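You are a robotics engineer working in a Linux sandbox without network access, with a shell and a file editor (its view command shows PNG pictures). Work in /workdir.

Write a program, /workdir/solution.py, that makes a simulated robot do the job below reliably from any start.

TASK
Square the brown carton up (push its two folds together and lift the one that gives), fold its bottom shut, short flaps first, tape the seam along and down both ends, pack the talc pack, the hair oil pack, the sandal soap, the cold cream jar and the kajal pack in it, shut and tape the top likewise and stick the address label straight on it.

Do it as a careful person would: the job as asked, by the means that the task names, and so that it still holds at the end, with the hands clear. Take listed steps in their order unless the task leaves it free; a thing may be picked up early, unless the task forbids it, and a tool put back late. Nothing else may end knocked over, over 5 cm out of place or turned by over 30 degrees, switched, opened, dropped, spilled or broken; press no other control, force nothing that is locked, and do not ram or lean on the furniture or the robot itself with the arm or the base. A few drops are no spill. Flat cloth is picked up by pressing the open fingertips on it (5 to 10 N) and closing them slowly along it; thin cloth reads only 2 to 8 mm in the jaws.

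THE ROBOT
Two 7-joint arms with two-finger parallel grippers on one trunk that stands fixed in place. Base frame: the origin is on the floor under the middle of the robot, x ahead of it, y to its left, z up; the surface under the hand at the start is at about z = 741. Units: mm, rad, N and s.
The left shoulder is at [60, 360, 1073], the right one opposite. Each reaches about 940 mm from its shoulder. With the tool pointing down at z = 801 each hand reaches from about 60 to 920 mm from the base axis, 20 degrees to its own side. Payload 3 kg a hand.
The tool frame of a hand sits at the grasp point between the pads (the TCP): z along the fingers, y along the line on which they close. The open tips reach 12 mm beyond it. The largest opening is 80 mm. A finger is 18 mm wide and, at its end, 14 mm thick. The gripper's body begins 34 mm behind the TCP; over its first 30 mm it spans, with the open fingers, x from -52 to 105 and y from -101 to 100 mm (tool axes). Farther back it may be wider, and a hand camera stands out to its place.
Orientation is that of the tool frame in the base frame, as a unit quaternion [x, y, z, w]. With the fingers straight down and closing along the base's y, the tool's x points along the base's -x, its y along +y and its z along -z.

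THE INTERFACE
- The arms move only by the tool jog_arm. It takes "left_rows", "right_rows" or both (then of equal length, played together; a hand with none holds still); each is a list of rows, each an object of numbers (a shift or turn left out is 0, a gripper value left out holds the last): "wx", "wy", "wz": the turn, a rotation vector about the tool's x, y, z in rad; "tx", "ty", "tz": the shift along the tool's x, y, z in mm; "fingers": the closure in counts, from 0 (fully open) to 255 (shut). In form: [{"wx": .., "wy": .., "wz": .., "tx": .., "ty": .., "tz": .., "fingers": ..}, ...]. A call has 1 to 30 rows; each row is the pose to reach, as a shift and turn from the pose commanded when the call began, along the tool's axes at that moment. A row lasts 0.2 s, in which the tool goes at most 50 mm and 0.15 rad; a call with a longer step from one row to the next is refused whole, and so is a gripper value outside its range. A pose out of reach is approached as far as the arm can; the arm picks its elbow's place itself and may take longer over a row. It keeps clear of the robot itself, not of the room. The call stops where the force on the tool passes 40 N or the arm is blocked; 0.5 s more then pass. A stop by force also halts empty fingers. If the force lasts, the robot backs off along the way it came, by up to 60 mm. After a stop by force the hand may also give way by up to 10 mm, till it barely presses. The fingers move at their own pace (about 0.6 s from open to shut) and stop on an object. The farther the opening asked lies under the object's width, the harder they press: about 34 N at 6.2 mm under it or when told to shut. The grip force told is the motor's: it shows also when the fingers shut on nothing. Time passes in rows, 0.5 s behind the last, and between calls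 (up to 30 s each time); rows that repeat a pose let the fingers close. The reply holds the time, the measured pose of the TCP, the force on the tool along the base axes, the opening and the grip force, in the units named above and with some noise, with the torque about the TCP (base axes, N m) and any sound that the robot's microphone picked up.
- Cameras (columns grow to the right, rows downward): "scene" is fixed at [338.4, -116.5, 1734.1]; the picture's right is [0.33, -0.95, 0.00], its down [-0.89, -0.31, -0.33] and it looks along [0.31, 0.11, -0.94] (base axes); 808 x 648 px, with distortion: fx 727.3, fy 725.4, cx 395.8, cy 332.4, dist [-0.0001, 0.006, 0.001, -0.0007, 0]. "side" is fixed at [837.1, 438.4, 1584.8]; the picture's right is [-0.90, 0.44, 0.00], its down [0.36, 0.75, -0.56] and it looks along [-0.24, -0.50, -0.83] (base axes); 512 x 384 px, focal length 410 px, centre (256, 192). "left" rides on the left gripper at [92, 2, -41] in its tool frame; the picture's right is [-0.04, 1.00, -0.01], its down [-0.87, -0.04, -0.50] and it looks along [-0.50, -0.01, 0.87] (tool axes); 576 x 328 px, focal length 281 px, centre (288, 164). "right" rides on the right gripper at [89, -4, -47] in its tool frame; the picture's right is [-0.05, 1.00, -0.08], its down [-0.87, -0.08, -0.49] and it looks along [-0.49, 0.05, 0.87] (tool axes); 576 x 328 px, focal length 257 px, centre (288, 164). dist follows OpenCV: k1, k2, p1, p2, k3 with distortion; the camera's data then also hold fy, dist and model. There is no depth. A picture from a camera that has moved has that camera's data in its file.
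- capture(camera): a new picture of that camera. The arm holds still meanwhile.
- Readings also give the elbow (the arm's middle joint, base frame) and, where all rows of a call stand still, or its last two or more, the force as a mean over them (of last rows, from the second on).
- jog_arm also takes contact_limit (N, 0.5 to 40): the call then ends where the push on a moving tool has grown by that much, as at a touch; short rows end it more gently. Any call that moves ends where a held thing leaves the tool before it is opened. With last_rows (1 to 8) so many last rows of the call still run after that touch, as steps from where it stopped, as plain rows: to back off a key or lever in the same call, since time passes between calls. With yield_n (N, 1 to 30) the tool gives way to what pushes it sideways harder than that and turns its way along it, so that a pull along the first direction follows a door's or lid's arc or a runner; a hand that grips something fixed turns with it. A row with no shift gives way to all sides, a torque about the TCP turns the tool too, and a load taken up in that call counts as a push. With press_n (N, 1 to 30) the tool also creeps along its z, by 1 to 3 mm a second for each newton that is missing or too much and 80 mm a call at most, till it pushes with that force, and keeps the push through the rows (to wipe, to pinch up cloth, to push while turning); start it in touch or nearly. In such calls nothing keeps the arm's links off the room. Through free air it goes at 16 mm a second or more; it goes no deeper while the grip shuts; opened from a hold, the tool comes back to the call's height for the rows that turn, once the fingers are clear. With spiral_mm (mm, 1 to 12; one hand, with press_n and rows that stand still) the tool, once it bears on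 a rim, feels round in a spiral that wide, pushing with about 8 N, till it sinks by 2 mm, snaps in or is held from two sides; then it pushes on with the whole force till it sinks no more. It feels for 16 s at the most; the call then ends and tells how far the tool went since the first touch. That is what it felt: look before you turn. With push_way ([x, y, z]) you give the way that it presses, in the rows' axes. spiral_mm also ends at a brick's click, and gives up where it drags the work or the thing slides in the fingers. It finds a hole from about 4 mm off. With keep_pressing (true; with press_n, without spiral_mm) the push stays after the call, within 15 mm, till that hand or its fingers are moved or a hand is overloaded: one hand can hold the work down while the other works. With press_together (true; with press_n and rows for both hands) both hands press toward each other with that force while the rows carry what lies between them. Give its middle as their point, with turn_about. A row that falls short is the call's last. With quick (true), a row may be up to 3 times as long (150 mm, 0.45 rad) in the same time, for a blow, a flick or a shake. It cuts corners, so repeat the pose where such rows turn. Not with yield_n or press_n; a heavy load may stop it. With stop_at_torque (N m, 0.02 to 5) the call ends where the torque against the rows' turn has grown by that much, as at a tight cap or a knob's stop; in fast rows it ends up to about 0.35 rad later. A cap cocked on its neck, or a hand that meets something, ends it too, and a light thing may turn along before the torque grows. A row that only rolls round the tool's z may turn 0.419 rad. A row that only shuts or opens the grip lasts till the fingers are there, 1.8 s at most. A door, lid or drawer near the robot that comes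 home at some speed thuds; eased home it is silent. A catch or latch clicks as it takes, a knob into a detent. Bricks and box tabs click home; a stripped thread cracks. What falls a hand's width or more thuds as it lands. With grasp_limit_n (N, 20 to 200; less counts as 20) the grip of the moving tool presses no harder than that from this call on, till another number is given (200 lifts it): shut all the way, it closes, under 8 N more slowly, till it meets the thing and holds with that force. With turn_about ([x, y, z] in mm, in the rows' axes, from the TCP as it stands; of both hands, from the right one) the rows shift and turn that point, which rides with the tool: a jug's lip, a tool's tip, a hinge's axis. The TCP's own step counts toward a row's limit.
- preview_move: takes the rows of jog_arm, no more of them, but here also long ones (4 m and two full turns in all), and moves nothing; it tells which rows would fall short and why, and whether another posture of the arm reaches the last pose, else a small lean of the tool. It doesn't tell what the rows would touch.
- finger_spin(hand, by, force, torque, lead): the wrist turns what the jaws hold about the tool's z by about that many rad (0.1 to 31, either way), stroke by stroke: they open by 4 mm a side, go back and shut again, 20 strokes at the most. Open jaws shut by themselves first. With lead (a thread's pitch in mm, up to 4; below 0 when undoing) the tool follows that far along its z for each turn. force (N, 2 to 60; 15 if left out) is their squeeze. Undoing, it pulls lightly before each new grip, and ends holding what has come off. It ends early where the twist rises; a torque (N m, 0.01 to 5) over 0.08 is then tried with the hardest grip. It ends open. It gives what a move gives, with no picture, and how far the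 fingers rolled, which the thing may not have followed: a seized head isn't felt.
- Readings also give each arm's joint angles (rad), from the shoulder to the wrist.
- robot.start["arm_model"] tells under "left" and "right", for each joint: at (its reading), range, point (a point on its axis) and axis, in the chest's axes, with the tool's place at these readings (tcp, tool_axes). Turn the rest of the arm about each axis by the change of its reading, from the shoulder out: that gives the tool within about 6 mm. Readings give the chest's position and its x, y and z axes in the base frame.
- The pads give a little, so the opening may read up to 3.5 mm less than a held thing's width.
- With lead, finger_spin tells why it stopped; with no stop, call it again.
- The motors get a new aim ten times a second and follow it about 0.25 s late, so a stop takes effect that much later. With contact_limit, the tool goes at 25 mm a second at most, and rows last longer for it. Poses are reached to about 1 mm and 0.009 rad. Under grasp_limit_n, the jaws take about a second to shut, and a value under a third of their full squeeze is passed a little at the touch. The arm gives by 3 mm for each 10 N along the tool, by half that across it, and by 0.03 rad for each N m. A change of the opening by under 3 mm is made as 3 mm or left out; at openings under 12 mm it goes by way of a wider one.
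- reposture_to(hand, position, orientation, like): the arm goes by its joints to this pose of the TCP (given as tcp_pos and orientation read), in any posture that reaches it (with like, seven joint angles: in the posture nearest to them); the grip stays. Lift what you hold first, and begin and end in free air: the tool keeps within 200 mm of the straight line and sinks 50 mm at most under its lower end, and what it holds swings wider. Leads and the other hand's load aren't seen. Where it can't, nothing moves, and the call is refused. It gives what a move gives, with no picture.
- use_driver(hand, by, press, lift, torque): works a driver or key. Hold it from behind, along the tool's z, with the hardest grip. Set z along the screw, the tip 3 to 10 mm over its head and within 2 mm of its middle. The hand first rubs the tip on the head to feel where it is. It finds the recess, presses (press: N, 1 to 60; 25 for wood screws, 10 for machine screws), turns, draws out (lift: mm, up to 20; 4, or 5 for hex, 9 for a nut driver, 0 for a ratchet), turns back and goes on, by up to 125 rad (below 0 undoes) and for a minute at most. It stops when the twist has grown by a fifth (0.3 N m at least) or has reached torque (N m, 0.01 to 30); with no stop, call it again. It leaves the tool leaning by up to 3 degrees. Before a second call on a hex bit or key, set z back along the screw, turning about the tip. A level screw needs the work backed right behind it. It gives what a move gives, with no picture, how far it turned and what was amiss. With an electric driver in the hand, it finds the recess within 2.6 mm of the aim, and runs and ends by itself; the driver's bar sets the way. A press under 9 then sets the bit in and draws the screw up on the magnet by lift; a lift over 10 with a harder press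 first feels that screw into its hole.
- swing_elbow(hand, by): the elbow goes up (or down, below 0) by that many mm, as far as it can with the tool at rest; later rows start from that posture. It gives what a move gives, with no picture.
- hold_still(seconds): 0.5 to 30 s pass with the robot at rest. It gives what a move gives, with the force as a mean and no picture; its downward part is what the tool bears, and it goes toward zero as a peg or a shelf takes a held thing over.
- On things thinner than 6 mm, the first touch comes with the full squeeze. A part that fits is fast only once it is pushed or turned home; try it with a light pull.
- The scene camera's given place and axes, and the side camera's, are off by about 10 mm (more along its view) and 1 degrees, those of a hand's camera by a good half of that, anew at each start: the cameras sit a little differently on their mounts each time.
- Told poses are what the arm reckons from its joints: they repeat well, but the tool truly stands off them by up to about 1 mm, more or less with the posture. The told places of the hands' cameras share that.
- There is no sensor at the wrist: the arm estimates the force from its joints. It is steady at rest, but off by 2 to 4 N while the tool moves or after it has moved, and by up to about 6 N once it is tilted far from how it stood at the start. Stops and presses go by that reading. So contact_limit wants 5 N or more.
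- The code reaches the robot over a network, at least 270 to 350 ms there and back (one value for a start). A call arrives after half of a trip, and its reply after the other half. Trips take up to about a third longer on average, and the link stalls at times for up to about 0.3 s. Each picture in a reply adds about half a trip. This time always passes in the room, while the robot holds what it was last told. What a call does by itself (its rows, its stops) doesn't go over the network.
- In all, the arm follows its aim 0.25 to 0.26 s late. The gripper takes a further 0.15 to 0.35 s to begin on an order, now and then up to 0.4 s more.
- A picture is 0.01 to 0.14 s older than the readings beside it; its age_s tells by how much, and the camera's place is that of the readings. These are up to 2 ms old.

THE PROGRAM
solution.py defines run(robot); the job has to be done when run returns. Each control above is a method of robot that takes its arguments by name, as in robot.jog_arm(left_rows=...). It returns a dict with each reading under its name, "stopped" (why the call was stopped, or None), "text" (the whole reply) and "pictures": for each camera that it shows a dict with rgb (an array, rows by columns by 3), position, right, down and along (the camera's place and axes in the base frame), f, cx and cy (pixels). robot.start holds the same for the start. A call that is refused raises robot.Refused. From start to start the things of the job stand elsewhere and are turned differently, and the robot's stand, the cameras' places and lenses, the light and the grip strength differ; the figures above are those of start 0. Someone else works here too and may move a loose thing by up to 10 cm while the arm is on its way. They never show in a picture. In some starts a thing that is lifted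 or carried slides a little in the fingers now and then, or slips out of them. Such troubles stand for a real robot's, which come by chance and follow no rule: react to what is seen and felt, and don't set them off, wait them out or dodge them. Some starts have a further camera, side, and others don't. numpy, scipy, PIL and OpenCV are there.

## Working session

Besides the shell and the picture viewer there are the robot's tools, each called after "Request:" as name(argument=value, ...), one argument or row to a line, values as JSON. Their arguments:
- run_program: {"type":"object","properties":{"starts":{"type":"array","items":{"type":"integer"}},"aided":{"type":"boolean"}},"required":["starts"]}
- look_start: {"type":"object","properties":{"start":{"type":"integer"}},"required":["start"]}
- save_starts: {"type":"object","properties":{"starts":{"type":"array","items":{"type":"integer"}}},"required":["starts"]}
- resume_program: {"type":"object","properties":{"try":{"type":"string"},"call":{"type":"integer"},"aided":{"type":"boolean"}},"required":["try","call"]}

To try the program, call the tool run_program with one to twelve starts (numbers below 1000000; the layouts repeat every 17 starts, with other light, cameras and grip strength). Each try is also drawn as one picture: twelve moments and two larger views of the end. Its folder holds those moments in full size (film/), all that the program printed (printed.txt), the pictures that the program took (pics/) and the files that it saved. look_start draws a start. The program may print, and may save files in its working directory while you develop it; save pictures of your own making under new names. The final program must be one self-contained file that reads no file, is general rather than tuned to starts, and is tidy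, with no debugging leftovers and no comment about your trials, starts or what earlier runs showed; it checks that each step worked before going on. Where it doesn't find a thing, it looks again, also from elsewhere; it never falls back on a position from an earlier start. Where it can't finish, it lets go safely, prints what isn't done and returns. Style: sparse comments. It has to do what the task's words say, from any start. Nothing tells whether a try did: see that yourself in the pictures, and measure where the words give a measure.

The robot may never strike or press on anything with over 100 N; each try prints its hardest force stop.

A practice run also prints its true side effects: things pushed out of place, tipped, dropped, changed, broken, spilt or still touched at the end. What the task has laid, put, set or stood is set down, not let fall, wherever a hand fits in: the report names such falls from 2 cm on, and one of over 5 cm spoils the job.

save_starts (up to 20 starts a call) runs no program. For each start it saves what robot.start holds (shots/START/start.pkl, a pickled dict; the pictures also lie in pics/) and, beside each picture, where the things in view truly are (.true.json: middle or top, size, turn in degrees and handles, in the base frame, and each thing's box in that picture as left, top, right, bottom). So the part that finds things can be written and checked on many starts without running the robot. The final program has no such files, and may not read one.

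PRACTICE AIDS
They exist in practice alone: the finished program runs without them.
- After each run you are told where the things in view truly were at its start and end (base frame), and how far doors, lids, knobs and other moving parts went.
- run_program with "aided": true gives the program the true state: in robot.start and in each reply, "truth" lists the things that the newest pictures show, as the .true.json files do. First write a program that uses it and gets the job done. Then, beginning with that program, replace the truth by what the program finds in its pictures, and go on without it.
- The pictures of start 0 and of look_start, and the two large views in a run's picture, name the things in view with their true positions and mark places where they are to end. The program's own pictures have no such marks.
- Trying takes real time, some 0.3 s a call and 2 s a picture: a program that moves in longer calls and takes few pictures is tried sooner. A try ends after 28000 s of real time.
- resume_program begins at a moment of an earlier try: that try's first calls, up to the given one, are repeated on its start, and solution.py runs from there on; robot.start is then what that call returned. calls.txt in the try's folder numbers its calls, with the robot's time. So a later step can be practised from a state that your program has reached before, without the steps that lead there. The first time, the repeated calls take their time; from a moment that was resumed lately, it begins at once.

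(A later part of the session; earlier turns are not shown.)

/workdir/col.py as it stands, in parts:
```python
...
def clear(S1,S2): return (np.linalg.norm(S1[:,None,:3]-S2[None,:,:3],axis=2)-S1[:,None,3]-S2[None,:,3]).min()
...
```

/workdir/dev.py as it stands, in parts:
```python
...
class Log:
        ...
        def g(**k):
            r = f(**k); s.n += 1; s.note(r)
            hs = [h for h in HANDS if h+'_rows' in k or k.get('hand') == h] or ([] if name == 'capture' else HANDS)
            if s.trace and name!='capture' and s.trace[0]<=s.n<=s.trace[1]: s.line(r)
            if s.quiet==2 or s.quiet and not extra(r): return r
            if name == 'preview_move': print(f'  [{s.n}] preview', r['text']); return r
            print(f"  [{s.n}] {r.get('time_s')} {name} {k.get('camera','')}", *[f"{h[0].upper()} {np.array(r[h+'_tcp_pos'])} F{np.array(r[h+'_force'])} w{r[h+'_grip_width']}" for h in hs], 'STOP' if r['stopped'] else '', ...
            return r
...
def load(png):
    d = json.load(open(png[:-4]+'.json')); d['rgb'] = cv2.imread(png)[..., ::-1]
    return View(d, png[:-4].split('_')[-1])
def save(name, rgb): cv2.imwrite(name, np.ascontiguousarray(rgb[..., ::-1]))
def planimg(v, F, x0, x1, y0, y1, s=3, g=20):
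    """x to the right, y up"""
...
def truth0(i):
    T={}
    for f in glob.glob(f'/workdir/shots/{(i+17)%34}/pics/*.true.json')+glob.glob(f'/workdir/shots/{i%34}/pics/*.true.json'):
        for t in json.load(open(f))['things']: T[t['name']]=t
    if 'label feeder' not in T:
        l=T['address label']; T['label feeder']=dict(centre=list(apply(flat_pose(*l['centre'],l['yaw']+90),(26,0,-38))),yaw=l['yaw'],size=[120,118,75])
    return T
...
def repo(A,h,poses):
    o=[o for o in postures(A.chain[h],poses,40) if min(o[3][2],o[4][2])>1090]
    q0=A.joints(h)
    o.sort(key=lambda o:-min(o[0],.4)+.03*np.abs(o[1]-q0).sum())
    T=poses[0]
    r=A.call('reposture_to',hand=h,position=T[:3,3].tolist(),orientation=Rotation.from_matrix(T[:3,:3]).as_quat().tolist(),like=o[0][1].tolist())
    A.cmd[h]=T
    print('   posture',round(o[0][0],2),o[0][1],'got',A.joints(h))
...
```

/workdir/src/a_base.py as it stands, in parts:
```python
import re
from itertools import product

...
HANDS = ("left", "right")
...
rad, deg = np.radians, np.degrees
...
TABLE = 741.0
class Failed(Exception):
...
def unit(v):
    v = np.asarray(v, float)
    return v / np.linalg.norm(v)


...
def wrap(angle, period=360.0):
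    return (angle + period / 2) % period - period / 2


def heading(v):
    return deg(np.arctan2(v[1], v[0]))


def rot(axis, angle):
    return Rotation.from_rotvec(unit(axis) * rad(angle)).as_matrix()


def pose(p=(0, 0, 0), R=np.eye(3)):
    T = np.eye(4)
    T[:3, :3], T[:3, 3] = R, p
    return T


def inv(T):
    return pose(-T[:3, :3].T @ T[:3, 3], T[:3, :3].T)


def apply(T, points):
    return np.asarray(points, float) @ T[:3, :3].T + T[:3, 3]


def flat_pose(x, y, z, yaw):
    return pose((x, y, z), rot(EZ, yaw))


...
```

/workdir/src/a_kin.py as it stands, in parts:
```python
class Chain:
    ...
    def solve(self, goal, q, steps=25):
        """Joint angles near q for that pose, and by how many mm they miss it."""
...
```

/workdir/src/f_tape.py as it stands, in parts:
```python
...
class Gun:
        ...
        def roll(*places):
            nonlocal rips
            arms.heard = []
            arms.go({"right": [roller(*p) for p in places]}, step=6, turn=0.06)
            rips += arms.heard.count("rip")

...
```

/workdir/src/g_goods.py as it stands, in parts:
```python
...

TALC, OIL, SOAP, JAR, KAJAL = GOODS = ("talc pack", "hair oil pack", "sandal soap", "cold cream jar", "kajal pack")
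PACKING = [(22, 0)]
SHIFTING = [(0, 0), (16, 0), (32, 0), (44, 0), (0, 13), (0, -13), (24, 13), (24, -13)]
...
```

View /workdir/v/a.png

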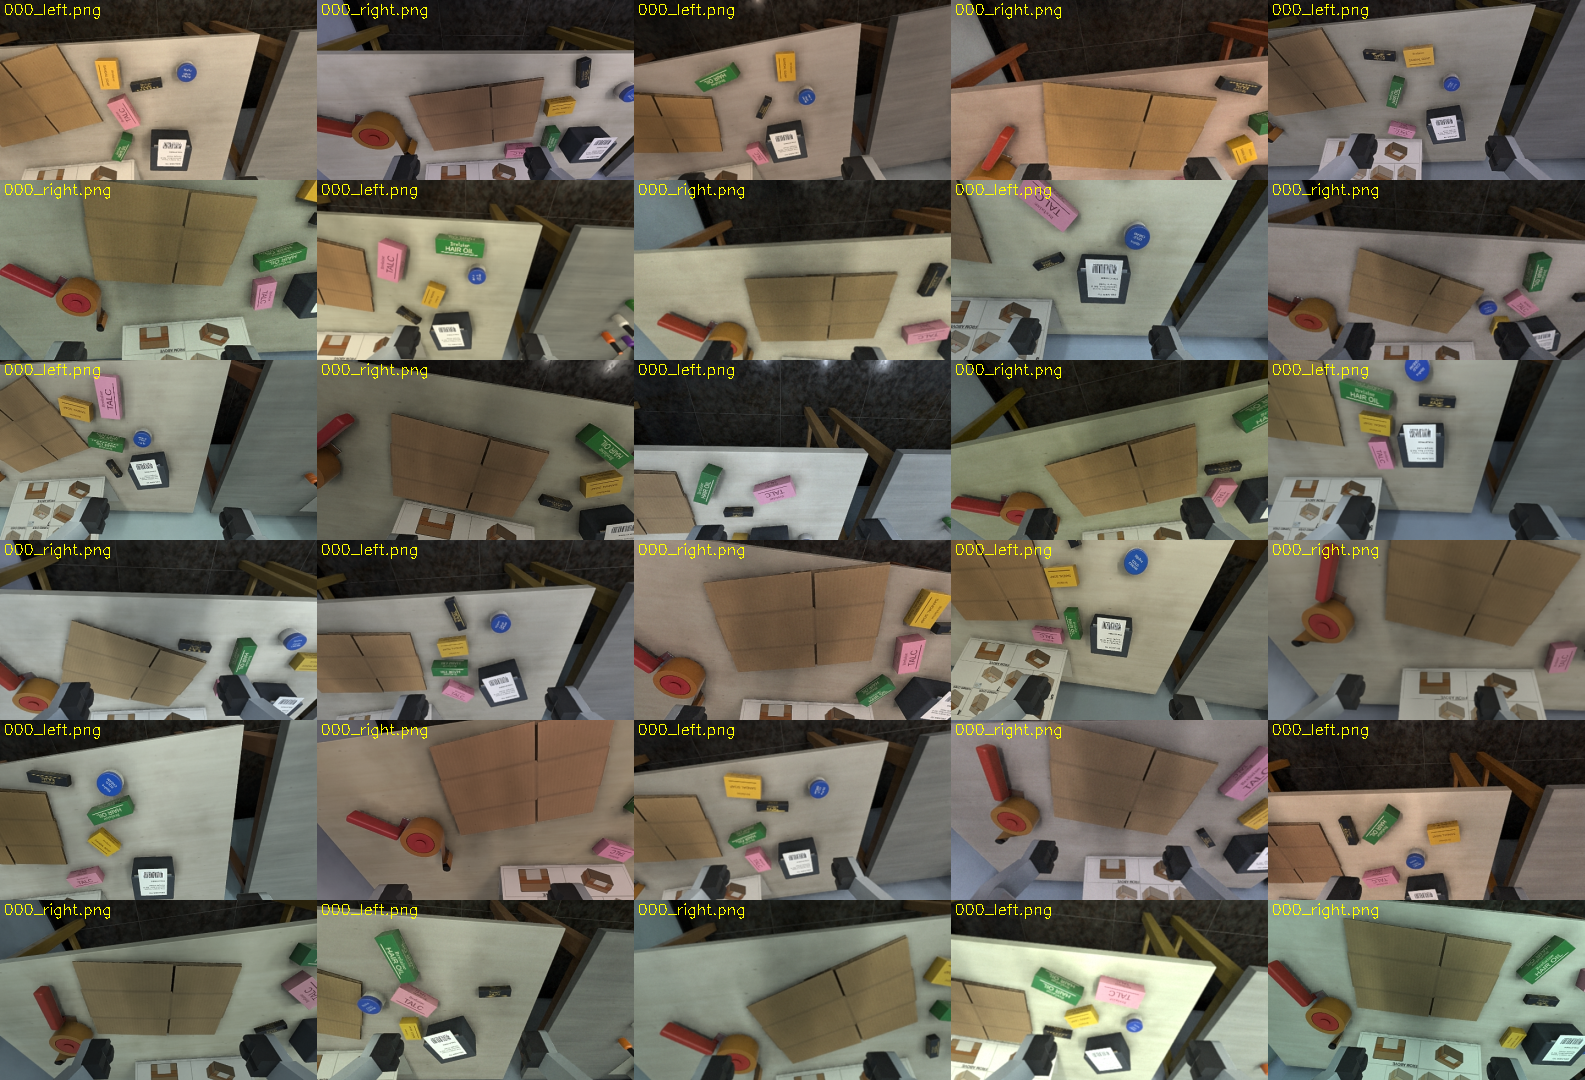

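```bash
cd /workdir && cat > src/c_cam.py <<'E'


# ---------------------------------------------------------------- pictures
# A colour is log(red / green) + 1j * log(blue / green), counted from the table's.

TALC, OIL, SOAP, JAR, KAJAL = GOODS = ("talc pack", "hair oil pack", "sandal soap", "cold cream jar", "kajal pack")
COLOURS = {TALC: (0.33 + 0.25j, 1.9), OIL: (-0.32 - 0.23j, 9), SOAP: (0.14 - 0.75j, 9), JAR: (-0.35 + 0.6j, 9),
           "card": (0.15 - 0.2j, 2.0), "taped card": (0.15 - 0.2j, 9), "red": (0.75 + 0.12j, 9)}


class View:
    def __init__(self, picture, hand):
        self.hand, self.rgb = hand, np.ascontiguousarray(picture["rgb"], np.uint8)
        axes = np.column_stack([picture["right"], picture["down"], picture["along"]])
        self.T = pose(picture["position"], Rotation.from_matrix(axes).as_matrix())
        self.f, self.c = picture["f"], np.array([picture["cx"], picture["cy"]]) - 0.5
        self.log = np.log(cv2.GaussianBlur(self.rgb.astype(np.float32), (0, 0), 0.7) + 8)
        self.clear = np.ones(self.rgb.shape[:2], bool)

    def project(self, points):
        q = apply(inv(self.T), points)
        return np.clip(q[..., :2] / np.maximum(q[..., 2:], 1.0) * self.f + self.c, -2e4, 2e4)

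    def rays(self, pixels):
        """In the camera's axes."""
        return np.column_stack([(pixels - self.c) / self.f, np.ones(len(pixels))])

    def cover(self, parts, grown=0):
        mask = np.zeros(self.clear.shape, np.uint8)
        for part in parts:
            cv2.fillConvexPoly(mask, cv2.convexHull(np.int32(16 * self.project(part))), 1, shift=4)
        return cv2.dilate(mask, np.ones((2 * grown + 1,) * 2)) if grown else mask

    def likeness(self, kind, ignored=()):
        """For each pixel, from 0 to 1, how much it looks like that; nan where it can't tell."""
        red, green, blue = cv2.split(self.log)
        colour, light = red - green + 1j * (blue - green), self.log.max(-1)
        if kind in COLOURS:
            q = colour / COLOURS[kind][0]
            like = np.minimum.reduce([1.1 * q.real - 1.3 * np.maximum(abs(q.imag) - 0.12, 0), 2 * (COLOURS[kind][1] - q.real) + 0.5,
                                      3 * (light + 1.5)])
        elif kind == "table":
            like = np.minimum((0.17 - abs(colour)) / 0.12, (light + 0.9) / 0.4)
        elif kind == "label":
            like = np.exp(self.log.min(-1)) / 1.7
        else:
            around = np.minimum(cv2.morphologyEx(light, cv2.MORPH_CLOSE, np.ones((61, 61))), 0.15)
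            like = np.minimum((1 - np.exp(light - around) - 0.12) / 0.55, (0.55 - abs(colour + 0.1j)) / 0.25)
        like = np.clip(like, 0, 1).astype(np.float32)
        like[~self.clear | (self.cover(ignored, 2) > 0)] = np.nan
        return like


def sample(image, pixels):
    return cv2.remap(image, pixels.astype(np.float32), None, cv2.INTER_LINEAR, borderValue=(np.nan,) * 4)


def mean_of(images):
    return np.nansum(images, 0) / np.maximum(np.isfinite(images).sum(0), 1.5)


def meet(A, d, B, e):
    """For rays of two cameras: where they pass each other, by what angle they miss, and the sine between them."""
    d, e = (np.einsum("...ij,...j->...i", T[..., :3, :3], v) for T, v in ((A, d), (B, e)))
    base, across = B[..., :3, 3] - A[..., :3, 3], np.cross(d, e)
    sine = np.linalg.norm(across, axis=-1) + 1e-9
    a, b, miss = (np.sum(v * across, -1) / sine ** 2 for v in (np.cross(base, e), np.cross(base, d), base * sine[:, None]))
    return A[..., :3, 3] + a[:, None] * d, miss / (np.hypot(a, b) + 1e-9), sine


def calibrate(views):
    """How each hand's camera sits off its told place, from marks that two pictures share."""
    marks, pairs, rays = [], [], []
    for view in views:
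        grey = cv2.cvtColor(view.rgb, cv2.COLOR_RGB2GRAY)
        points, looks = cv2.SIFT_create(contrastThreshold=0.02, enable_precise_upscale=True).detectAndCompute(
            cv2.convertScaleAbs(grey, alpha=150 / np.percentile(grey, 75)), view.clear.astype(np.uint8))
        marks.append((view.rays(np.array([p.pt for p in points])), np.sqrt(looks / looks.sum(1, keepdims=True))))
    for i, j in combinations(range(len(views)), 2):
        alike = [m for m, second in cv2.BFMatcher().knnMatch(marks[i][1], marks[j][1], 2) if m.distance < 0.8 * second.distance]
        d, e = marks[i][0][[m.queryIdx for m in alike]], marks[j][0][[m.trainIdx for m in alike]]
        point, miss, sine = meet(views[i].T, d, views[j].T, e)
        good = (abs(miss) < 0.06) & (abs(point[:, 2] - TABLE - 100) < 150) & (abs(point[:, 0] - 875) < 425) & (sine > 0.1)
        if good.sum() >= 5:
            pairs += [(i, j)] * good.sum()
            rays += list(np.stack([d[good], e[good]], 1))
    if len(pairs) < 60:
        raise Failed("the hands' cameras show too little to be calibrated")
    pairs, rays = np.array(pairs), np.array(rays)

    def offsets(x):
        return {hand: pose(5 * p[:3], Rotation.from_rotvec(0.01 * p[3:]).as_matrix()) for hand, p in zip(HANDS, x.reshape(2, 6))}

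    def misses(x, kept):
        off = offsets(x)
        T = np.array([view.T @ off[view.hand] for view in views])[pairs[kept]]
        return np.r_[270 * meet(T[:, 0], rays[kept, 0], T[:, 1], rays[kept, 1])[1], 0.3 * x]

    x, kept = np.zeros(12), slice(None)
    for scale in (4, 1, 0.5):
        x = least_squares(misses, x, args=(kept,), loss="cauchy", f_scale=scale).x
        kept = abs(misses(x, slice(None))[:-12]) < 4 * scale
    return offsets(x)


class Fit:
    """Fits a shape's outline to pictures. Its numbers are x, y, z, yaw and what the shape takes to give its convex parts."""

    def __init__(self, views, kind, shape, ignored=()):
        self.shape = shape
        self.seen = [(view, view.likeness(kind, ignored)) for view in views]
        self.gains = [np.nan_to_num(like - 0.5) for _, like in self.seen]

    def parts(self, numbers):
        T = flat_pose(*numbers[:4])
        return [apply(T, part) for part in self.shape(*numbers[4:])]

    def plan(self, points):
        return mean_of([sample(like, view.project(points)) for view, like in self.seen])

    def covered(self, numbers):
        parts = self.parts(numbers)
        return sum(gain[view.cover(parts).view(bool)].sum() for (view, _), gain in zip(self.seen, self.gains))

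    def climb(self, guess, spread, scales=(0.6, 0.3, 0.12)):
        def score(x):
            return self.covered(guess + x * spread) - 5 * len(self.seen) * (x[2] ** 2 + np.sum(x[4:] ** 2))

        x = np.zeros(len(guess))
        best = score(x)
        for scale in scales:
            for _ in range(4):
                before = best
                for k, sign in product(np.flatnonzero(spread), (1, -1)):
                    step = sign * scale * np.eye(len(x))[k]
                    while (trial := score(x + step)) > best + 0.5:
                        x, best = x + step, trial
                if best == before:
                    break
        return guess + x * spread

    def rim(self, view, parts):
        """Points on the outline, as weights of the parts' corners, and the way out at each."""
        corners = np.eye(sum(map(len, parts)))
        weights, normals, first = [], [], 0
        for part in parts:
            pixels = view.project(part)
            hull = cv2.convexHull(pixels.astype(np.float32), returnPoints=False)[:, 0]
            for a, b in zip(hull, np.roll(hull, -1)):
                dx, dy = pixels[b] - pixels[a] + 1e-9
                n = int(np.clip(np.hypot(dx, dy) / 3, 1, 40))
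                t = (np.arange(n)[:, None] + 0.5) / n
                weights.append((1 - t) * corners[first + a] + t * corners[first + b])
                normals += [unit((dy, -dx))] * n
            first += len(part)
        weights, normals = np.vstack(weights), np.array(normals)
        beyond = view.project(weights @ np.vstack(parts))[:, None] + normals[:, None] * np.array([[2.5], [5]])
        free = sample(view.cover(parts).astype(np.float32), beyond).max(1) < 0.3
        return weights[free], normals[free]

    def edges(self, view, like, parts, reach):
        weights, normals = self.rim(view, parts)
        if not len(weights):
            return view, weights, normals, np.zeros(0), np.zeros(0)
        pixels, steps = view.project(weights @ np.vstack(parts)), np.arange(-reach - 1.5, reach + 1.6, 0.5)
        profile = sample(like, pixels[:, None] + normals[:, None] * steps[:, None])
        shown = np.isfinite(profile).all(1)
        fall, steps = profile[shown, :-6] - profile[shown, 6:], steps[3:-3]
        peak = steps[(fall * (1 - 0.3 * (steps / reach) ** 2)).argmax(1)]
        crest = np.maximum(fall, 1e-6) ** 4 * (abs(steps - peak[:, None]) < 2.1)
        at = np.sum(pixels * normals, 1)[shown] + crest @ steps / crest.sum(1)
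        return view, weights[shown], normals[shown], at, np.clip(fall.max(1) / 0.25 - 0.4, 0, 1)

    def refine(self, numbers, guess, spread):
        """The numbers that put the outline on the pictures' edges, and the share of it that lies on one."""
        free = np.flatnonzero(spread)
        numbers = numbers.copy()

        def misses(numbers):
            corners = np.vstack(self.parts(numbers))
            return np.concatenate([np.sum(view.project(w @ corners) * n, 1) - at for view, w, n, at, _ in found])

        for reach in (7, 5, 3, 3):
            found = [self.edges(view, like, self.parts(numbers), reach) for view, like in self.seen]
            strength = np.concatenate([f[-1] for f in found])
            for _ in range(4):
                miss = misses(numbers)
                J = np.column_stack([misses(numbers + 0.1 * np.eye(len(numbers))[k]) - miss for k in free]) * spread[free] / 0.1
                weight = 0.3 * strength / (1 + (3 * miss / reach) ** 2)
                pull = J.T @ (weight * miss) + (numbers - guess)[free] / spread[free]
                numbers[free] -= spread[free] * np.linalg.solve(J.T * weight @ J + np.eye(len(free)), pull)
        return numbers, strength @ (abs(misses(numbers)) < 1.7) / max(len(strength), 25)

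    def best(self, guesses, spread, tried=1):
        spread, fits = np.array(spread, float), []
        for guess in sorted(np.array(guesses, float), key=self.covered)[-tried:]:
            rough = self.climb(guess, spread)
            guess[[0, 1, 3]] = rough[[0, 1, 3]]
            fits.append(self.refine(rough, guess, spread))
        return max(fits, key=lambda fit: fit[1])
E
python - <<'E'
import re
s=open('/workdir/src/a_base.py').read()
s=s.replace("from itertools import product","from itertools import combinations, product")
s=s.replace("    return Rotation.from_rotvec(unit(axis) * rad(angle)).as_matrix()","    return cv2.Rodrigues(unit(axis) * rad(angle))[0]")
open('/workdir/src/a_base.py','w').write(s)
s=open('/workdir/src/g_goods.py').read()
s=s.replace('TALC, OIL, SOAP, JAR, KAJAL = GOODS = ("talc pack", "hair oil pack", "sandal soap", "cold cream jar", "kajal pack")\n','')
open('/workdir/src/g_goods.py','w').write(s)
E
cat runs/073_start100/pics/007_left.json; echo; head -c 1500 runs/073_start100/calls.txt; python - <<'E'
import json,glob
for i in range(17):
    T={}
    for f in glob.glob(f'/workdir/shots/{(i+17)%34}/pics/*.true.json')+glob.glob(f'/workdir/shots/{i%34}/pics/*.true.json'):
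        for t in json.load(open(f))['things']: T[t['name']]=t
    if i==0: print(list(T))
    print(i,[ (n[:5],T[n].get('size')) for n in T if 'gun' in n or 'label' in n or 'leaf' in n], [ (T[n].get('centre'),T[n].get('yaw')) for n in T if 'leaf' in n])
E
```

```text
{"position": [692.8, 220.5, 1132.2], "right": [-0.0921, -0.9957, -0.0112], "down": [-0.9956, 0.0918, 0.019], "along": [-0.0178, 0.0128, -0.9997], "f": 242.6, "cx": 288.0, "cy": 164.0, "age_s": 0.022}
1 0.9 s jog_arm
2 3.7 s jog_arm
3 4.7 s jog_arm
4 9.8 s reposture_to
5 10.8 s jog_arm
6 11.2 s capture
7 13.2 s jog_arm
8 13.5 s capture
9 19.3 s reposture_to
10 20.3 s jog_arm
11 20.6 s capture
12 23.5 s jog_arm
13 23.8 s capture
14 27.8 s jog_arm
15 28.1 s capture
16 31.2 s jog_arm
17 36.2 s reposture_to
18 37.2 s jog_arm
19 37.6 s capture
20 40.2 s jog_arm
21 40.5 s capture
22 42.9 s jog_arm
23 43.2 s capture
24 49.4 s reposture_to
25 50.4 s jog_arm
26 50.7 s capture
27 54.3 s jog_arm
28 54.6 s capture
29 57.0 s jog_arm
30 57.4 s capture
31 61.1 s jog_arm
['brown carton', 'talc pack', 'brown carton inside', 'hair oil pack', 'sandal soap', 'cold cream jar', 'kajal pack', 'address label', 'brown carton back bottom flap', 'brown carton front bottom flap', 'brown carton back wall', 'brown carton left bottom flap', 'brown carton left wall', 'brown carton back top flap', 'brown carton front top flap', 'brown carton left top flap']
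0 [('addre', [76.0, 114.0, 0.0])] []
1 [('addre', [76.0, 114.0, 0.0]), ('label', [120.0, 118.0, 75.0]), ('red t', [307.0, 125.0, 58.0])] []
2 [('addre', [76.0, 114.0, 0.0]), ('label', [120.0, 118.0, 75.0])] []
3 [('addre', [76.0, 114.0, 0.0]), ('label', [120.0, 118.0, 75.0])] []
4 [('addre', [76.0, 114.0, 0.0]), ('label', [120.0, 118.0, 75.0])] []
5 [('addre', [76.0, 114.0, 0.0])] []
6 [('addre', [76.0, 114.0, 0.0]), ('label', [120.0, 118.0, 75.0])] []
7 [('addre', [76.0, 114.0, 0.0])] []
8 [('addre', [76.0, 114.0, 0.0]), ('label', [120.0, 118.0, 75.0])] []
9 [('addre', [76.0, 114.0, 0.0]), ('label', [120.0, 118.0, 75.0])] []
10 [('addre', [76.0, 114.0, 0.0]), ('label', [120.0, 118.0, 75.0])] []
11 [('addre', [76.0, 114.0, 0.0]), ('label', [120.0, 118.0, 75.0])] []
12 [('addre', [76.0, 114.0, 0.0])] []
13 [('addre', [76.0, 114.0, 0.0]), ('label', [120.0, 118.0, 75.0])] []
14 [('addre', [76.0, 114.0, 0.0]), ('label', [120.0, 118.0, 75.0])] []
15 [('addre', [76.0, 114.0, 0.0]), ('label', [120.0, 118.0, 75.0])] []
16 [('addre', [76.0, 114.0, 0.0]), ('label', [120.0, 118.0, 75.0])] []
```

```bash
cd /workdir && grep -l dist shots/*/pics/000_{left,right}.json | head -3; python - <<'E'
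import json,glob
print(sorted(round(json.load(open(f))['f']) for f in glob.glob('/workdir/shots/*/pics/000_left.json')+glob.glob('/workdir/shots/*/pics/000_right.json'))[::6])
E
cat > src/h_eyes.py <<'E'


# ---------------------------------------------------------------- seeing

SIZES = {TALC: (105, 52, 30), OIL: (108, 36, 36), SOAP: (78, 50, 27), JAR: (50, 50, 34), KAJAL: (85, 24, 20)}
FEEDER_TOP = 75.0
SURVEY = {"left": ((660, 230, 0, 38), (660, -10, -10, 38), (690, 300, -90, 55), (640, -60, -70, 55), (600, 150, 180, 0)),
          "right": ((660, -620, 0, 38), (660, -300, 0, 38), (660, -20, 5, 38), (640, -150, 80, 55), (690, -450, 90, 55),
                    (620, -450, 180, 0))}


def cuboid(xs, ys, zs):
    return np.array(list(product(xs, ys, zs)), float)


def drum(x, y, radius, zs):
    return np.array([(x + radius * cos(a), y + radius * sin(a), z) for a in range(0, 360, 15) for z in zs])


def pack_shape(length, width, height):
    return [cuboid((-length / 2, length / 2), (-width / 2, width / 2), (0, height))]


def lid_shape(_, width, height):
    return [drum(0, 0, width / 2, (0.75 * height, height))]


def label_shape(wider):
    return [cuboid((-57 - wider, 57 + wider), (-38 - wider, 38 + wider), (FEEDER_TOP,))]


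def flat_shape(wider):
    return [cuboid((-124 - wider, 124 + wider), (-185 - wider, 185 + wider), (0, 8))]


def gun_shape(wider, a=0, b=0, c=0, d=0, e=0, f=0):
    return [cuboid((-64 - wider+e, 64 + wider+f), (-11 - wider, 11 + wider), (9-a, 49+a)), drum(133+b, 26+c, 36 + wider, (56+d,))]


def peaks(image, count):
    tops = np.argwhere(image == ndimage.maximum_filter(image, 15))
    return sorted(map(tuple, tops), key=image.__getitem__)[-count:]


class Eyes:
    def __init__(self, arms):
        self.arms, self.table = arms, TABLE
        self.goods, self.fixed = {}, {}

    def grid(self, height):
        return np.stack(np.meshgrid(np.arange(430, 1000, 4), np.arange(-940, 520, 4), self.table + height, indexing="ij"), -1)[:, :, 0]

    def table_colour(self, views):
        colours = np.vstack([sample(view.log, view.project(self.grid(0)[40:115, 40:310])).reshape(-1, 3) for view in views])
        colours = colours[colours.max(1) > np.log(70)]
        warmth = colours[:, 0] - colours[:, 2]
        return np.median(colours[abs(warmth - np.percentile(warmth, 35)) < 0.08], 0)

    def search(self, fit, height, blur, yaws, measures, spread):
        """Fits the shape wherever the table shows something like it."""
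        grid = self.grid(height)
        plan = fit.plan(grid) * self.top
        spots = peaks(ndimage.gaussian_filter(plan, blur / 4) - 0.5 * ndimage.gaussian_filter(plan, blur / 2), 3)
        fits = [fit.best([(*grid[spot][:2], self.table, yaw, *measures) for yaw in yaws], spread) for spot in spots[::-1][:1]]
        return max(fits, key=lambda f: f[1])

    def find_table(self, views):
        grid = self.grid(0)
        parts, _ = ndimage.label(ndimage.binary_opening(Fit(views, "table", None).plan(grid) > 0.5, iterations=3))
        top = parts == np.bincount(parts[parts > 0]).argmax()
        (x, y), size, yaw = cv2.minAreaRect(grid[top][:, :2].astype(np.float32))
        self.rim = cv2.convexHull(grid[top][:, :2].astype(np.float32))
        self.top = cv2.fillConvexPoly(np.zeros(top.shape), cv2.convexHull(np.argwhere(top)[:, ::-1]), 1)
E
cat >> dev.py <<'E'

def hand_views(run): return [load(f) for f in sorted(glob.glob(run+'/pics/*.png')) if f[:-4].split('_')[-1] in HANDS]
def overlay(v, fit, numbers, z=3, like=None, half=None, base=None):
    parts=fit.parts(numbers); w,n=fit.rim(v,parts); px=v.project(w@np.vstack(parts))
    im=v.rgb if like is None else np.dstack([np.nan_to_num(like*255,nan=c) for c in (0,0,120)]).astype(np.uint8)
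    im=cv2.resize(im,None,fx=z,fy=z,interpolation=cv2.INTER_CUBIC) if base is None else base
    for p in px: cv2.circle(im,tuple(np.int32(((p+.5)*z-.5)*16)),12 if z>1 else 6,(0,255,255),-1,shift=4)
    if half:
        c=np.int32(np.clip(v.project(np.vstack(parts)).mean(0),half,np.array([576,328])-half)*z); im=im[c[1]-half*z:c[1]+half*z,c[0]-half*z:c[0]+half*z]
    return im
E
cat > exp/t1.py <<'E'
import sys; sys.path.insert(0,'/workdir')
from dev import *
out=[]
for run in sorted(glob.glob('runs/073_*')):
    i=int(run.split('start')[1])%17; T=truth0(i); tz=T['brown carton']['foot_top_z'][0]
    V=hand_views(run); t=time.time(); off=calibrate(V); E=Eyes(None)
    for v in V: v.T=v.T@off[v.hand]; v.clear[240:,100:220]=False; v.clear[240:,380:500]=False
    for h in HANDS:
        c=E.table_colour([v for v in V if v.hand==h])
        for v in V:
            if v.hand==h: v.log-=c
    E.find_table(V); print(run,'table',tz,E.rim[:,0].min(0),E.rim[:,0].max(0),round(time.time()-t,1))
    f=Fit(V,'label',label_shape); g=E.grid(75); P=f.plan(g)
    r=(ndimage.gaussian_filter(P,6)-ndimage.gaussian_filter(P,11))*E.top*(g[...,0]<930); s=peaks(r,2); print('  label peaks',[(g[k][:2],round(r[k],3)) for k in s])
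    l=T['address label']
    n,q=max((f.refine(G,G,np.array([10,10,8,8,.7])) for G in [np.array([*g[s[-1]][:2],741,y,0.]) for y in (-15,0,15,30)]),key=lambda o:o[1])
    print('  label',n-(*l['centre'][:2],tz,l['yaw']+90,0),round(q,2)); E.table=n[2]
    L=flat_pose(*n[:4]); feeder=[apply(L,cuboid((-38,87),(-62,62),(0,75)))]
    row=[]
    for name in GOODS:
        t0=time.time()
        f=Fit(V,name,lid_shape if name==JAR else pack_shape,feeder); s=SIZES[name]; j=name!=JAR
        n,q=E.search(f,s[2]*.7,s[1]/2.5,range(0,180,20) if j else (0,),s,(8,8,0,12*j,s[0]*.06*j,s[1]*.06,s[2]*.06)); t=T[name]
        e=n-(*t['centre'][:2],tz,t['yaw'],*t['size']); e[3]=wrap(e[3],180)*j; print('  ',name[:5],e,round(q,2),round(time.time()-t0,1))
    f=Fit(V,'card',flat_shape); n,q=E.search(f,8,90,range(-40,41,10),(0,),(20,20,3,6,.7)); t=T['brown carton']; F=flat_pose(*t['centre'][:2],tz,t['yaw']+90)@pose((0,-75,0))
    o=inv(F)@flat_pose(*n[:4]); print('   flat',o[:3,3],round(heading(o[:,0]),1),n[4:],round(q,2))
    f=Fit(V,'red',gun_shape); g=E.grid(56); c=g[peaks(ndimage.gaussian_filter(f.plan(g)*E.top,6),1)[0]]
    n,q=f.best([(*(c-rot(EZ,y)@(133,26,0))[:2],E.table,y,0,0,0,0,0,0,0) for y in range(0,360,4)],(6,6,0,3,.7,4,0,3,3,3,3)); print('   gun',n,round(q,2),T.get('red tape gun',{}).get('handles'),T.get('red tape gun',{}).get('yaw'))
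E
python exp/t1.py
```

```text
[244, 249, 252, 261, 265, 277, 280, 283, 289, 295, 299, 305]
runs/073_start100 table 747.0 [ 490. -924.] [998. 372.] 0.7
  label peaks [(array([614., 268.]), np.float64(0.109)), (array([882., 116.]), np.float64(0.15))]
  label [-0.2 -0.4  1.4 -0.4  0.5] 0.95
   talc  [-0.   0.3  1.4 -0.4  0.8 -0.6  0.5] 1.0 0.3
   hair  [ 0.1 -0.6  1.4  0.5  0.  -0.3 -0.3] 0.97 0.3
   sanda [ 0.5  0.3  1.4  0.4 -0.1 -0.1 -1.1] 1.0 0.3
   cold  [ 0.5 -0.4  1.4  0.   3.  -1.  -2.5] 0.92 0.3
   kajal [ 0.5 -0.8  1.4 -0.4 -0.5  0.7 -1.2] 0.84 0.3
   flat [ 1.5 -1.1  2.2] 0.7 [0.] 0.87
   gun [ 689.7 -663.6  748.4   12.8    0.1   -6.4    0.     0.3   -2.1    8.6    8.5] 0.96 None None
runs/073_start103 table 730.0 [ 526. -860.] [998. 372.] 0.8
  label peaks [(array([826., 128.]), np.float64(0.105)), (array([ 910., -428.]), np.float64(0.11))]
  label [  73.6 -560.6    3.9  -15.2    0.1] 0.06
   talc  [-2.   1.7  3.9  0.  -0.7  0.9 -4.3] 1.0 0.3
   hair  [-0.7  1.4  3.9 -0.  -1.2  0.  -4. ] 0.99 0.3
   sanda [-0.4  0.7  3.9 -0.1  0.  -0.3 -4.6] 0.99 0.3
   cold  [-0.4  0.8  3.9 -0.  -4.  -0.9 -4.6] 1.0 0.2
   kajal [-0.2  0.8  3.9  0.4 -0.2  1.2 -5.6] 0.94 0.3
   flat [ 0.4 -0.1  1.6] 0.7 [-1.1] 0.83
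   gun [ 708.  -675.2  733.9   65.1    0.4  -10.1    0.    -0.9   -6.4    7.9    4. ] 0.75 [[710.0, -675.0, 759.0]] 65.0
runs/073_start104 table 730.0 [ 458. -700.] [998. 516.] 0.8
  label peaks [(array([794., 448.]), np.float64(0.086)), (array([774., 304.]), np.float64(0.168))]
  label [ 0.3  0.2 -0.8  0.1  0.3] 1.0
   talc  [-1.1 -0.5 -0.8  0.3 -0.9 -1.   2.5] 0.98 0.3
   hair  [ 0.4  2.  -0.8 -0.8 -1.6 -0.6  0.5] 0.79 0.3
   sanda [ 0.7  0.7 -0.8 -0.4 -1.8 -2.4  0.9] 0.89 0.3
   cold  [ 1.5  0.3 -0.8 -0.   1.   0.  -2. ] 0.96 0.3
   kajal [ 1.   0.5 -0.8  0.2 -1.3  0.1 -1. ] 0.98 0.3
   flat [ 0.1 -0.3  0.1] 0.3 [-0.5] 0.65
   gun [ 682.3 -395.   729.2  332.7    0.3   -7.2    0.     0.3   -2.4    8.3    8.8] 0.91 None None
runs/073_start113 table 734.0 [ 482. -872.] [998. 396.] 0.7
  label peaks [(array([ 834., -656.]), np.float64(0.096)), (array([866., 152.]), np.float64(0.131))]
  label [ 0.8 -0.3  0.  -0.2  0.5] 0.95
   talc  [ 0.8  0.2  0.  -0.2 -0.5  0.1  0. ] 0.95 0.3
   hair  [ 0.1  0.3  0.  -0.2 -1.2 -1.3 -0.2] 0.94 0.3
   sanda [ 1.1  0.2  0.  -0.1 -0.8 -1.5 -0.7] 0.99 0.3
   cold  [ 0.2 -0.6  0.  -0.   4.   0.1 -1.6] 1.0 0.3
   kajal [ 0.4  0.2  0.   0.2 -0.7 -0.6 -1.7] 0.96 0.3
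   flat [ 0.6 -1.5  0.5] 0.6 [-0.9] 0.81
   gun [ 634.6 -543.8  734.   304.8   -0.1   -7.8    0.    -0.5   -3.3    6.3    7.8] 0.89 None None
```

```bash
cd /workdir && cat >> dev.py <<'E'
def prepared(run, n=99):
    V=hand_views(run)[:n]; off=calibrate(V); E=Eyes(None)
    for v in V: v.T=v.T@off[v.hand]; v.clear[240:,100:220]=False; v.clear[240:,380:500]=False
    for h in HANDS:
        c=E.table_colour([v for v in V if v.hand==h])
        for v in V:
            if v.hand==h: v.log-=c
    return E,V
E
cat > exp/t2.py <<'E'
import sys; sys.path.insert(0,'/workdir')
from dev import *
out=[]
for run in sorted(glob.glob('runs/073_*')):
    E,V=prepared(run); g=E.grid(0); E.find_table(V)
    rgb=np.nanmedian([sample(np.exp(v.log)*150,v.project(g)) for v in V],0)
    a=Fit(V,'table',None).plan(g); b=Fit(V,'label',None).plan(E.grid(75))
    im=np.nan_to_num(rgb).clip(0,255); im[(E.top>0)^ndimage.binary_erosion(E.top>0)]=(0,255,255)
    out.append(np.hstack([im]+[np.dstack([x*255]*3) for x in (a,b)])[::-1,::-1].astype(np.uint8))
save('v/a.png',cv2.resize(np.vstack(out),None,fx=1.4,fy=1.4))
E.table=734; f=Fit(V,'red',gun_shape); n=np.array([634.6,-543.8,734,304.8,0,-7.8,0,-.5,-3.3,6.3,7.8])
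ims=[overlay(v,f,n,2,half=100) for v in V if np.isfinite(sample(v.log,v.project([[[660,-600,770.]]]))).all()]
t=truth0(11)['brown carton']; F=flat_pose(*t['centre'][:2],734,t['yaw']+90)@pose((0,-75,0))
f=Fit(V,'card',flat_shape); n,q=f.best([(*F[:3,3],t['yaw']+90,0)],(10,10,2,4,.7))
ims2=[overlay(v,f,n,2)[100:600,200:1000] for v in (V[8],V[10])]
save('v/b.png',np.vstack([np.hstack((ims*4)[:4]),np.hstack(ims2)]))
E
python exp/t2.py 2>&1 | grep -v -i warn
```

```text
  rgb=np.nanmedian([sample(np.exp(v.log)*150,v.project(g)) for v in V],0)
```

View /workdir/v/a.png

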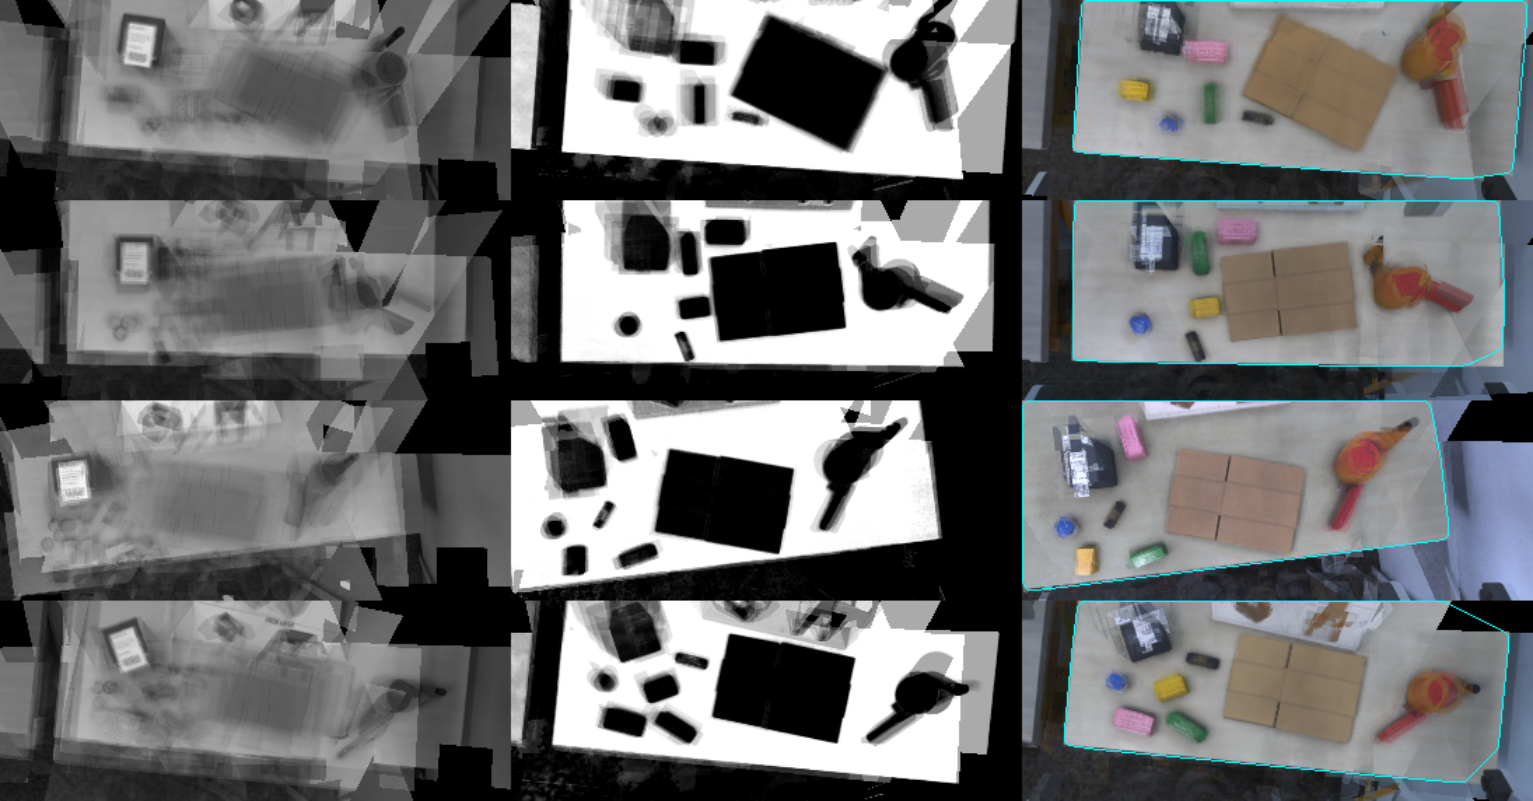

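View /workdir/v/b.png

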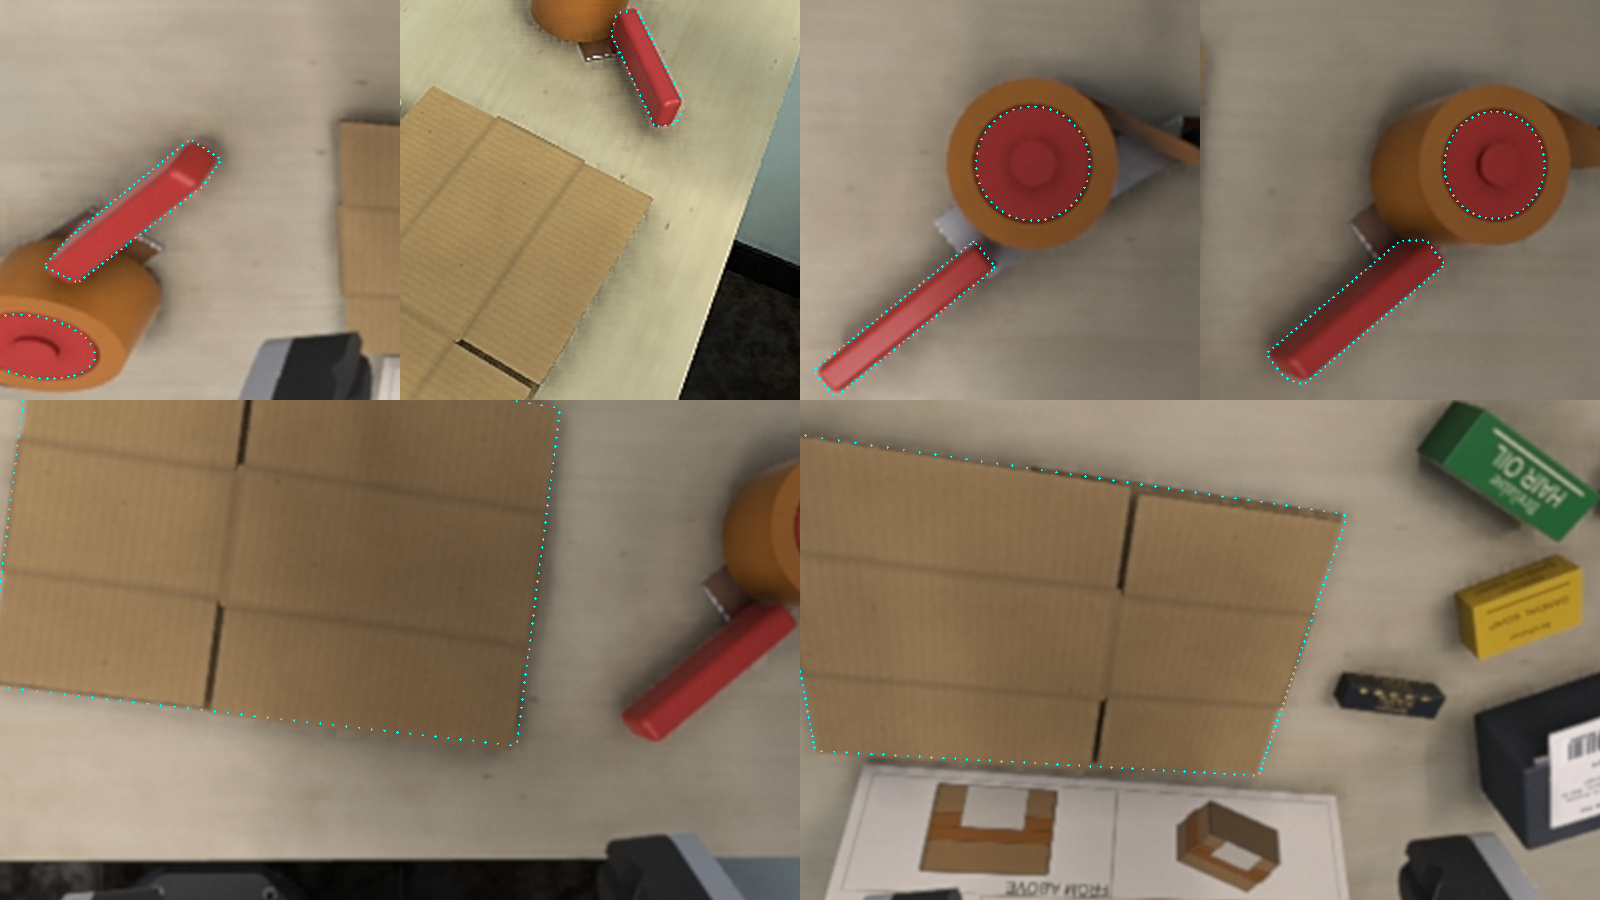

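```bash
cd /workdir && cat > exp/t2.py <<'E'
import sys; sys.path.insert(0,'/workdir')
from dev import *
out=[]
for run in ('runs/073_start100','runs/073_start113'):
    E,V=prepared(run)
    for k,v in enumerate(V):
        P=np.array([[(700,y,740.) for y in (-760,-850,-900,-950)]]); c=sample(v.log,v.project(P))[0]
        if np.isfinite(c).any():
            with np.printoptions(precision=2): print(run[-3:],k,v.hand,c[:,0]-c[:,1]+1j*(c[:,2]-c[:,1]),c.max(1),v.project(P)[0,1])
E
python exp/t2.py 2>&1 | grep -v -i warn
```

```text
100 1 right [0.08+0.02j  nan +nanj  nan +nanj  nan +nanj] [-0.01   nan   nan   nan] [-34.95 201.78]
100 7 right [-0.02+0.02j -0.02+0.01j -0.07+0.08j -0.1 +0.15j] [-0.35 -0.09 -0.45 -0.23] [432.88 120.59]
113 7 right [-0.01+0.j   -0.03+0.02j -0.16+0.19j -0.18+0.2j ] [-0.36 -0.08 -0.14 -0.02] [427.01 144.06]
113 8 right [-0.02+0.01j   nan +nanj   nan +nanj   nan +nanj] [-0.23   nan   nan   nan] [623.59 130.12]
```

```bash
cd /workdir && cat > exp/t2.py <<'E'
import sys; sys.path.insert(0,'/workdir')
from dev import *
out=[]
for run,i,k in (('runs/073_start100',15,8),('runs/073_start113',11,8)):
    E,V=prepared(run); t=truth0(i)['brown carton']; tz=t['foot_top_z'][0]; F=flat_pose(*t['centre'][:2],tz+9,t['yaw']+90)@pose((0,-75,0))
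    out.append(planimg(V[k],F,-140,140,-200,200,2.5,40))
    for n,t in truth0(i).items():
        if 'carton' in n and i==15: print(n,apply(inv(F),t['centre']),t.get('size'),t.get('now'),t.get('yaw'))
save('v/a.png',np.hstack(out))
E
python exp/t2.py 2>&1 | grep -v -i warn
```

```text
Traceback (most recent call last):
  File "/workdir/exp/t2.py", line 6, in <module>
    out.append(planimg(V[k],F,-140,140,-200,200,2.5,40))
               ~~~~~~~^^^^^^^^^^^^^^^^^^^^^^^^^^^^^^^^^
  File "/workdir/dev.py", line 52, in planimg
    im = np.ascontiguousarray(v.plan(F, np.arange(x0, x1, 1/s), np.arange(y1, y0, -1/s))[0].transpose(1,0,2))
                              ^^^^^^
AttributeError: 'View' object has no attribute 'plan'
```

View /workdir/v/a.png

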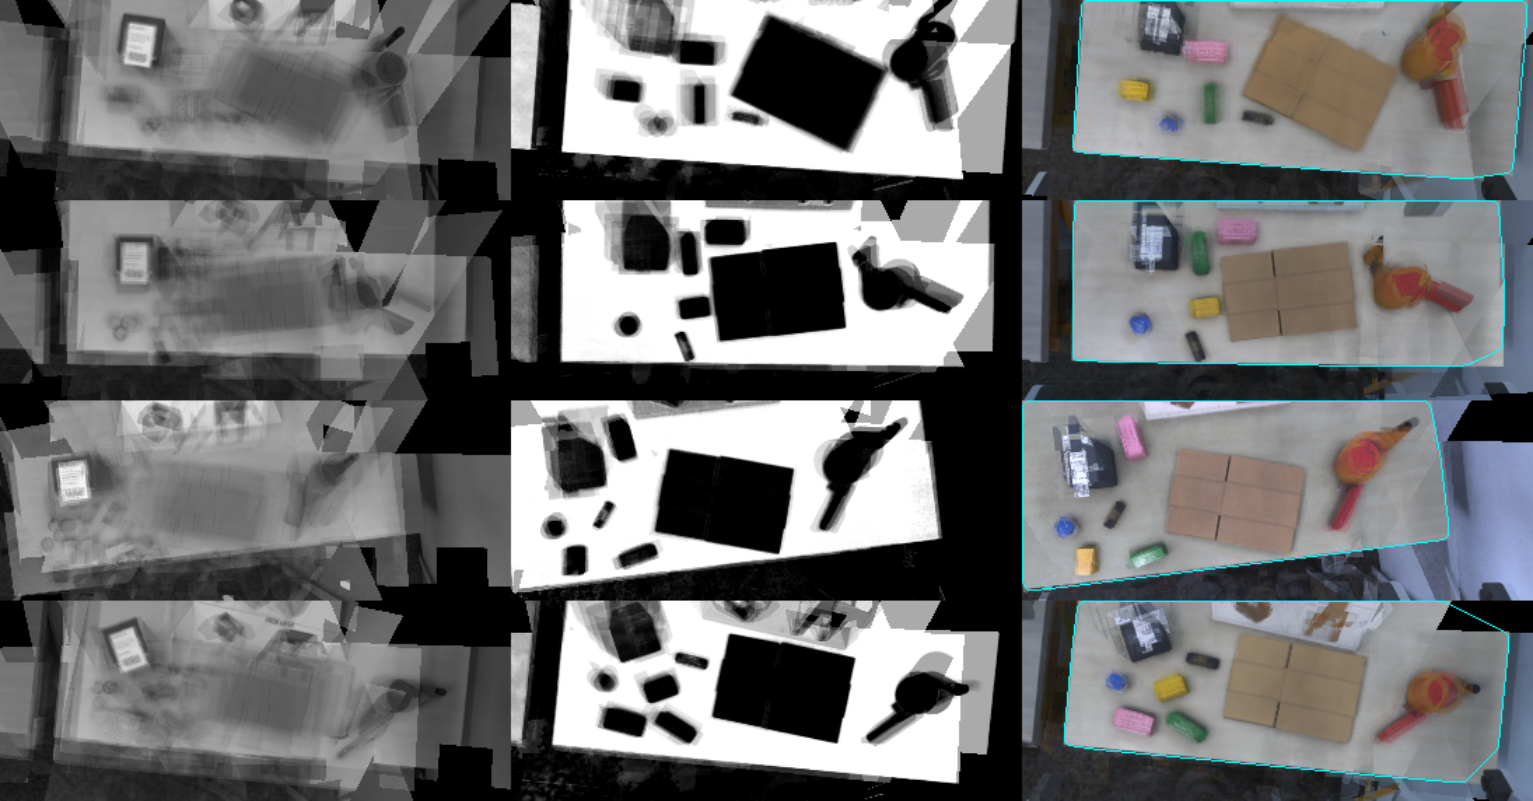

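```bash
cd /workdir && python - <<'E'
s=open('dev.py').read()
s=s.replace("im = np.ascontiguousarray(v.plan(F, np.arange(x0, x1, 1/s), np.arange(y1, y0, -1/s))[0].transpose(1,0,2))",
"im = cv2.remap(v.rgb, v.project(apply(F,np.stack(np.meshgrid(np.arange(x0, x1, 1/s), np.arange(y1, y0, -1/s),0),-1)[:,:,0])).astype(np.float32),None,cv2.INTER_CUBIC)")
open('dev.py','w').write(s)
E
python exp/t2.py 2>&1 | grep -v -i warn
```

```text
brown carton [ 0. 75. -7.] [220.0, 96.0, 4.0] None -116.0
Traceback (most recent call last):
  File "/workdir/exp/t2.py", line 8, in <module>
    if 'carton' in n and i==15: print(n,apply(inv(F),t['centre']),t.get('size'),t.get('now'),t.get('yaw'))
                                                     ~^^^^^^^^^^
KeyError: 'centre'
```

```bash
cd /workdir && sed -i "s/if 'carton' in n and i==15/if 'carton' in n and i==15 and 'centre' in t/" exp/t2.py && python exp/t2.py 2>&1 | grep -v -i warn
```

```text
brown carton [ 0. 75. -7.] [220.0, 96.0, 4.0] None -116.0
brown carton back bottom flap [-85.6 -75.8   2. ] None 0.0 None
brown carton right bottom flap [ -81.9 -110.7   -5. ] None -0.0 None
brown carton front bottom flap [-85.4  74.5  -7. ] None 0.0 None
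brown carton back wall [  0.8 -74.8   2. ] None 178.0 None
brown carton left bottom flap [-82.4 109.4  -1. ] None 0.0 None
brown carton right wall [   1.3 -110.2   -5. ] None 2.0 None
brown carton left wall [  0.8 109.9  -1. ] None 2.0 None
```

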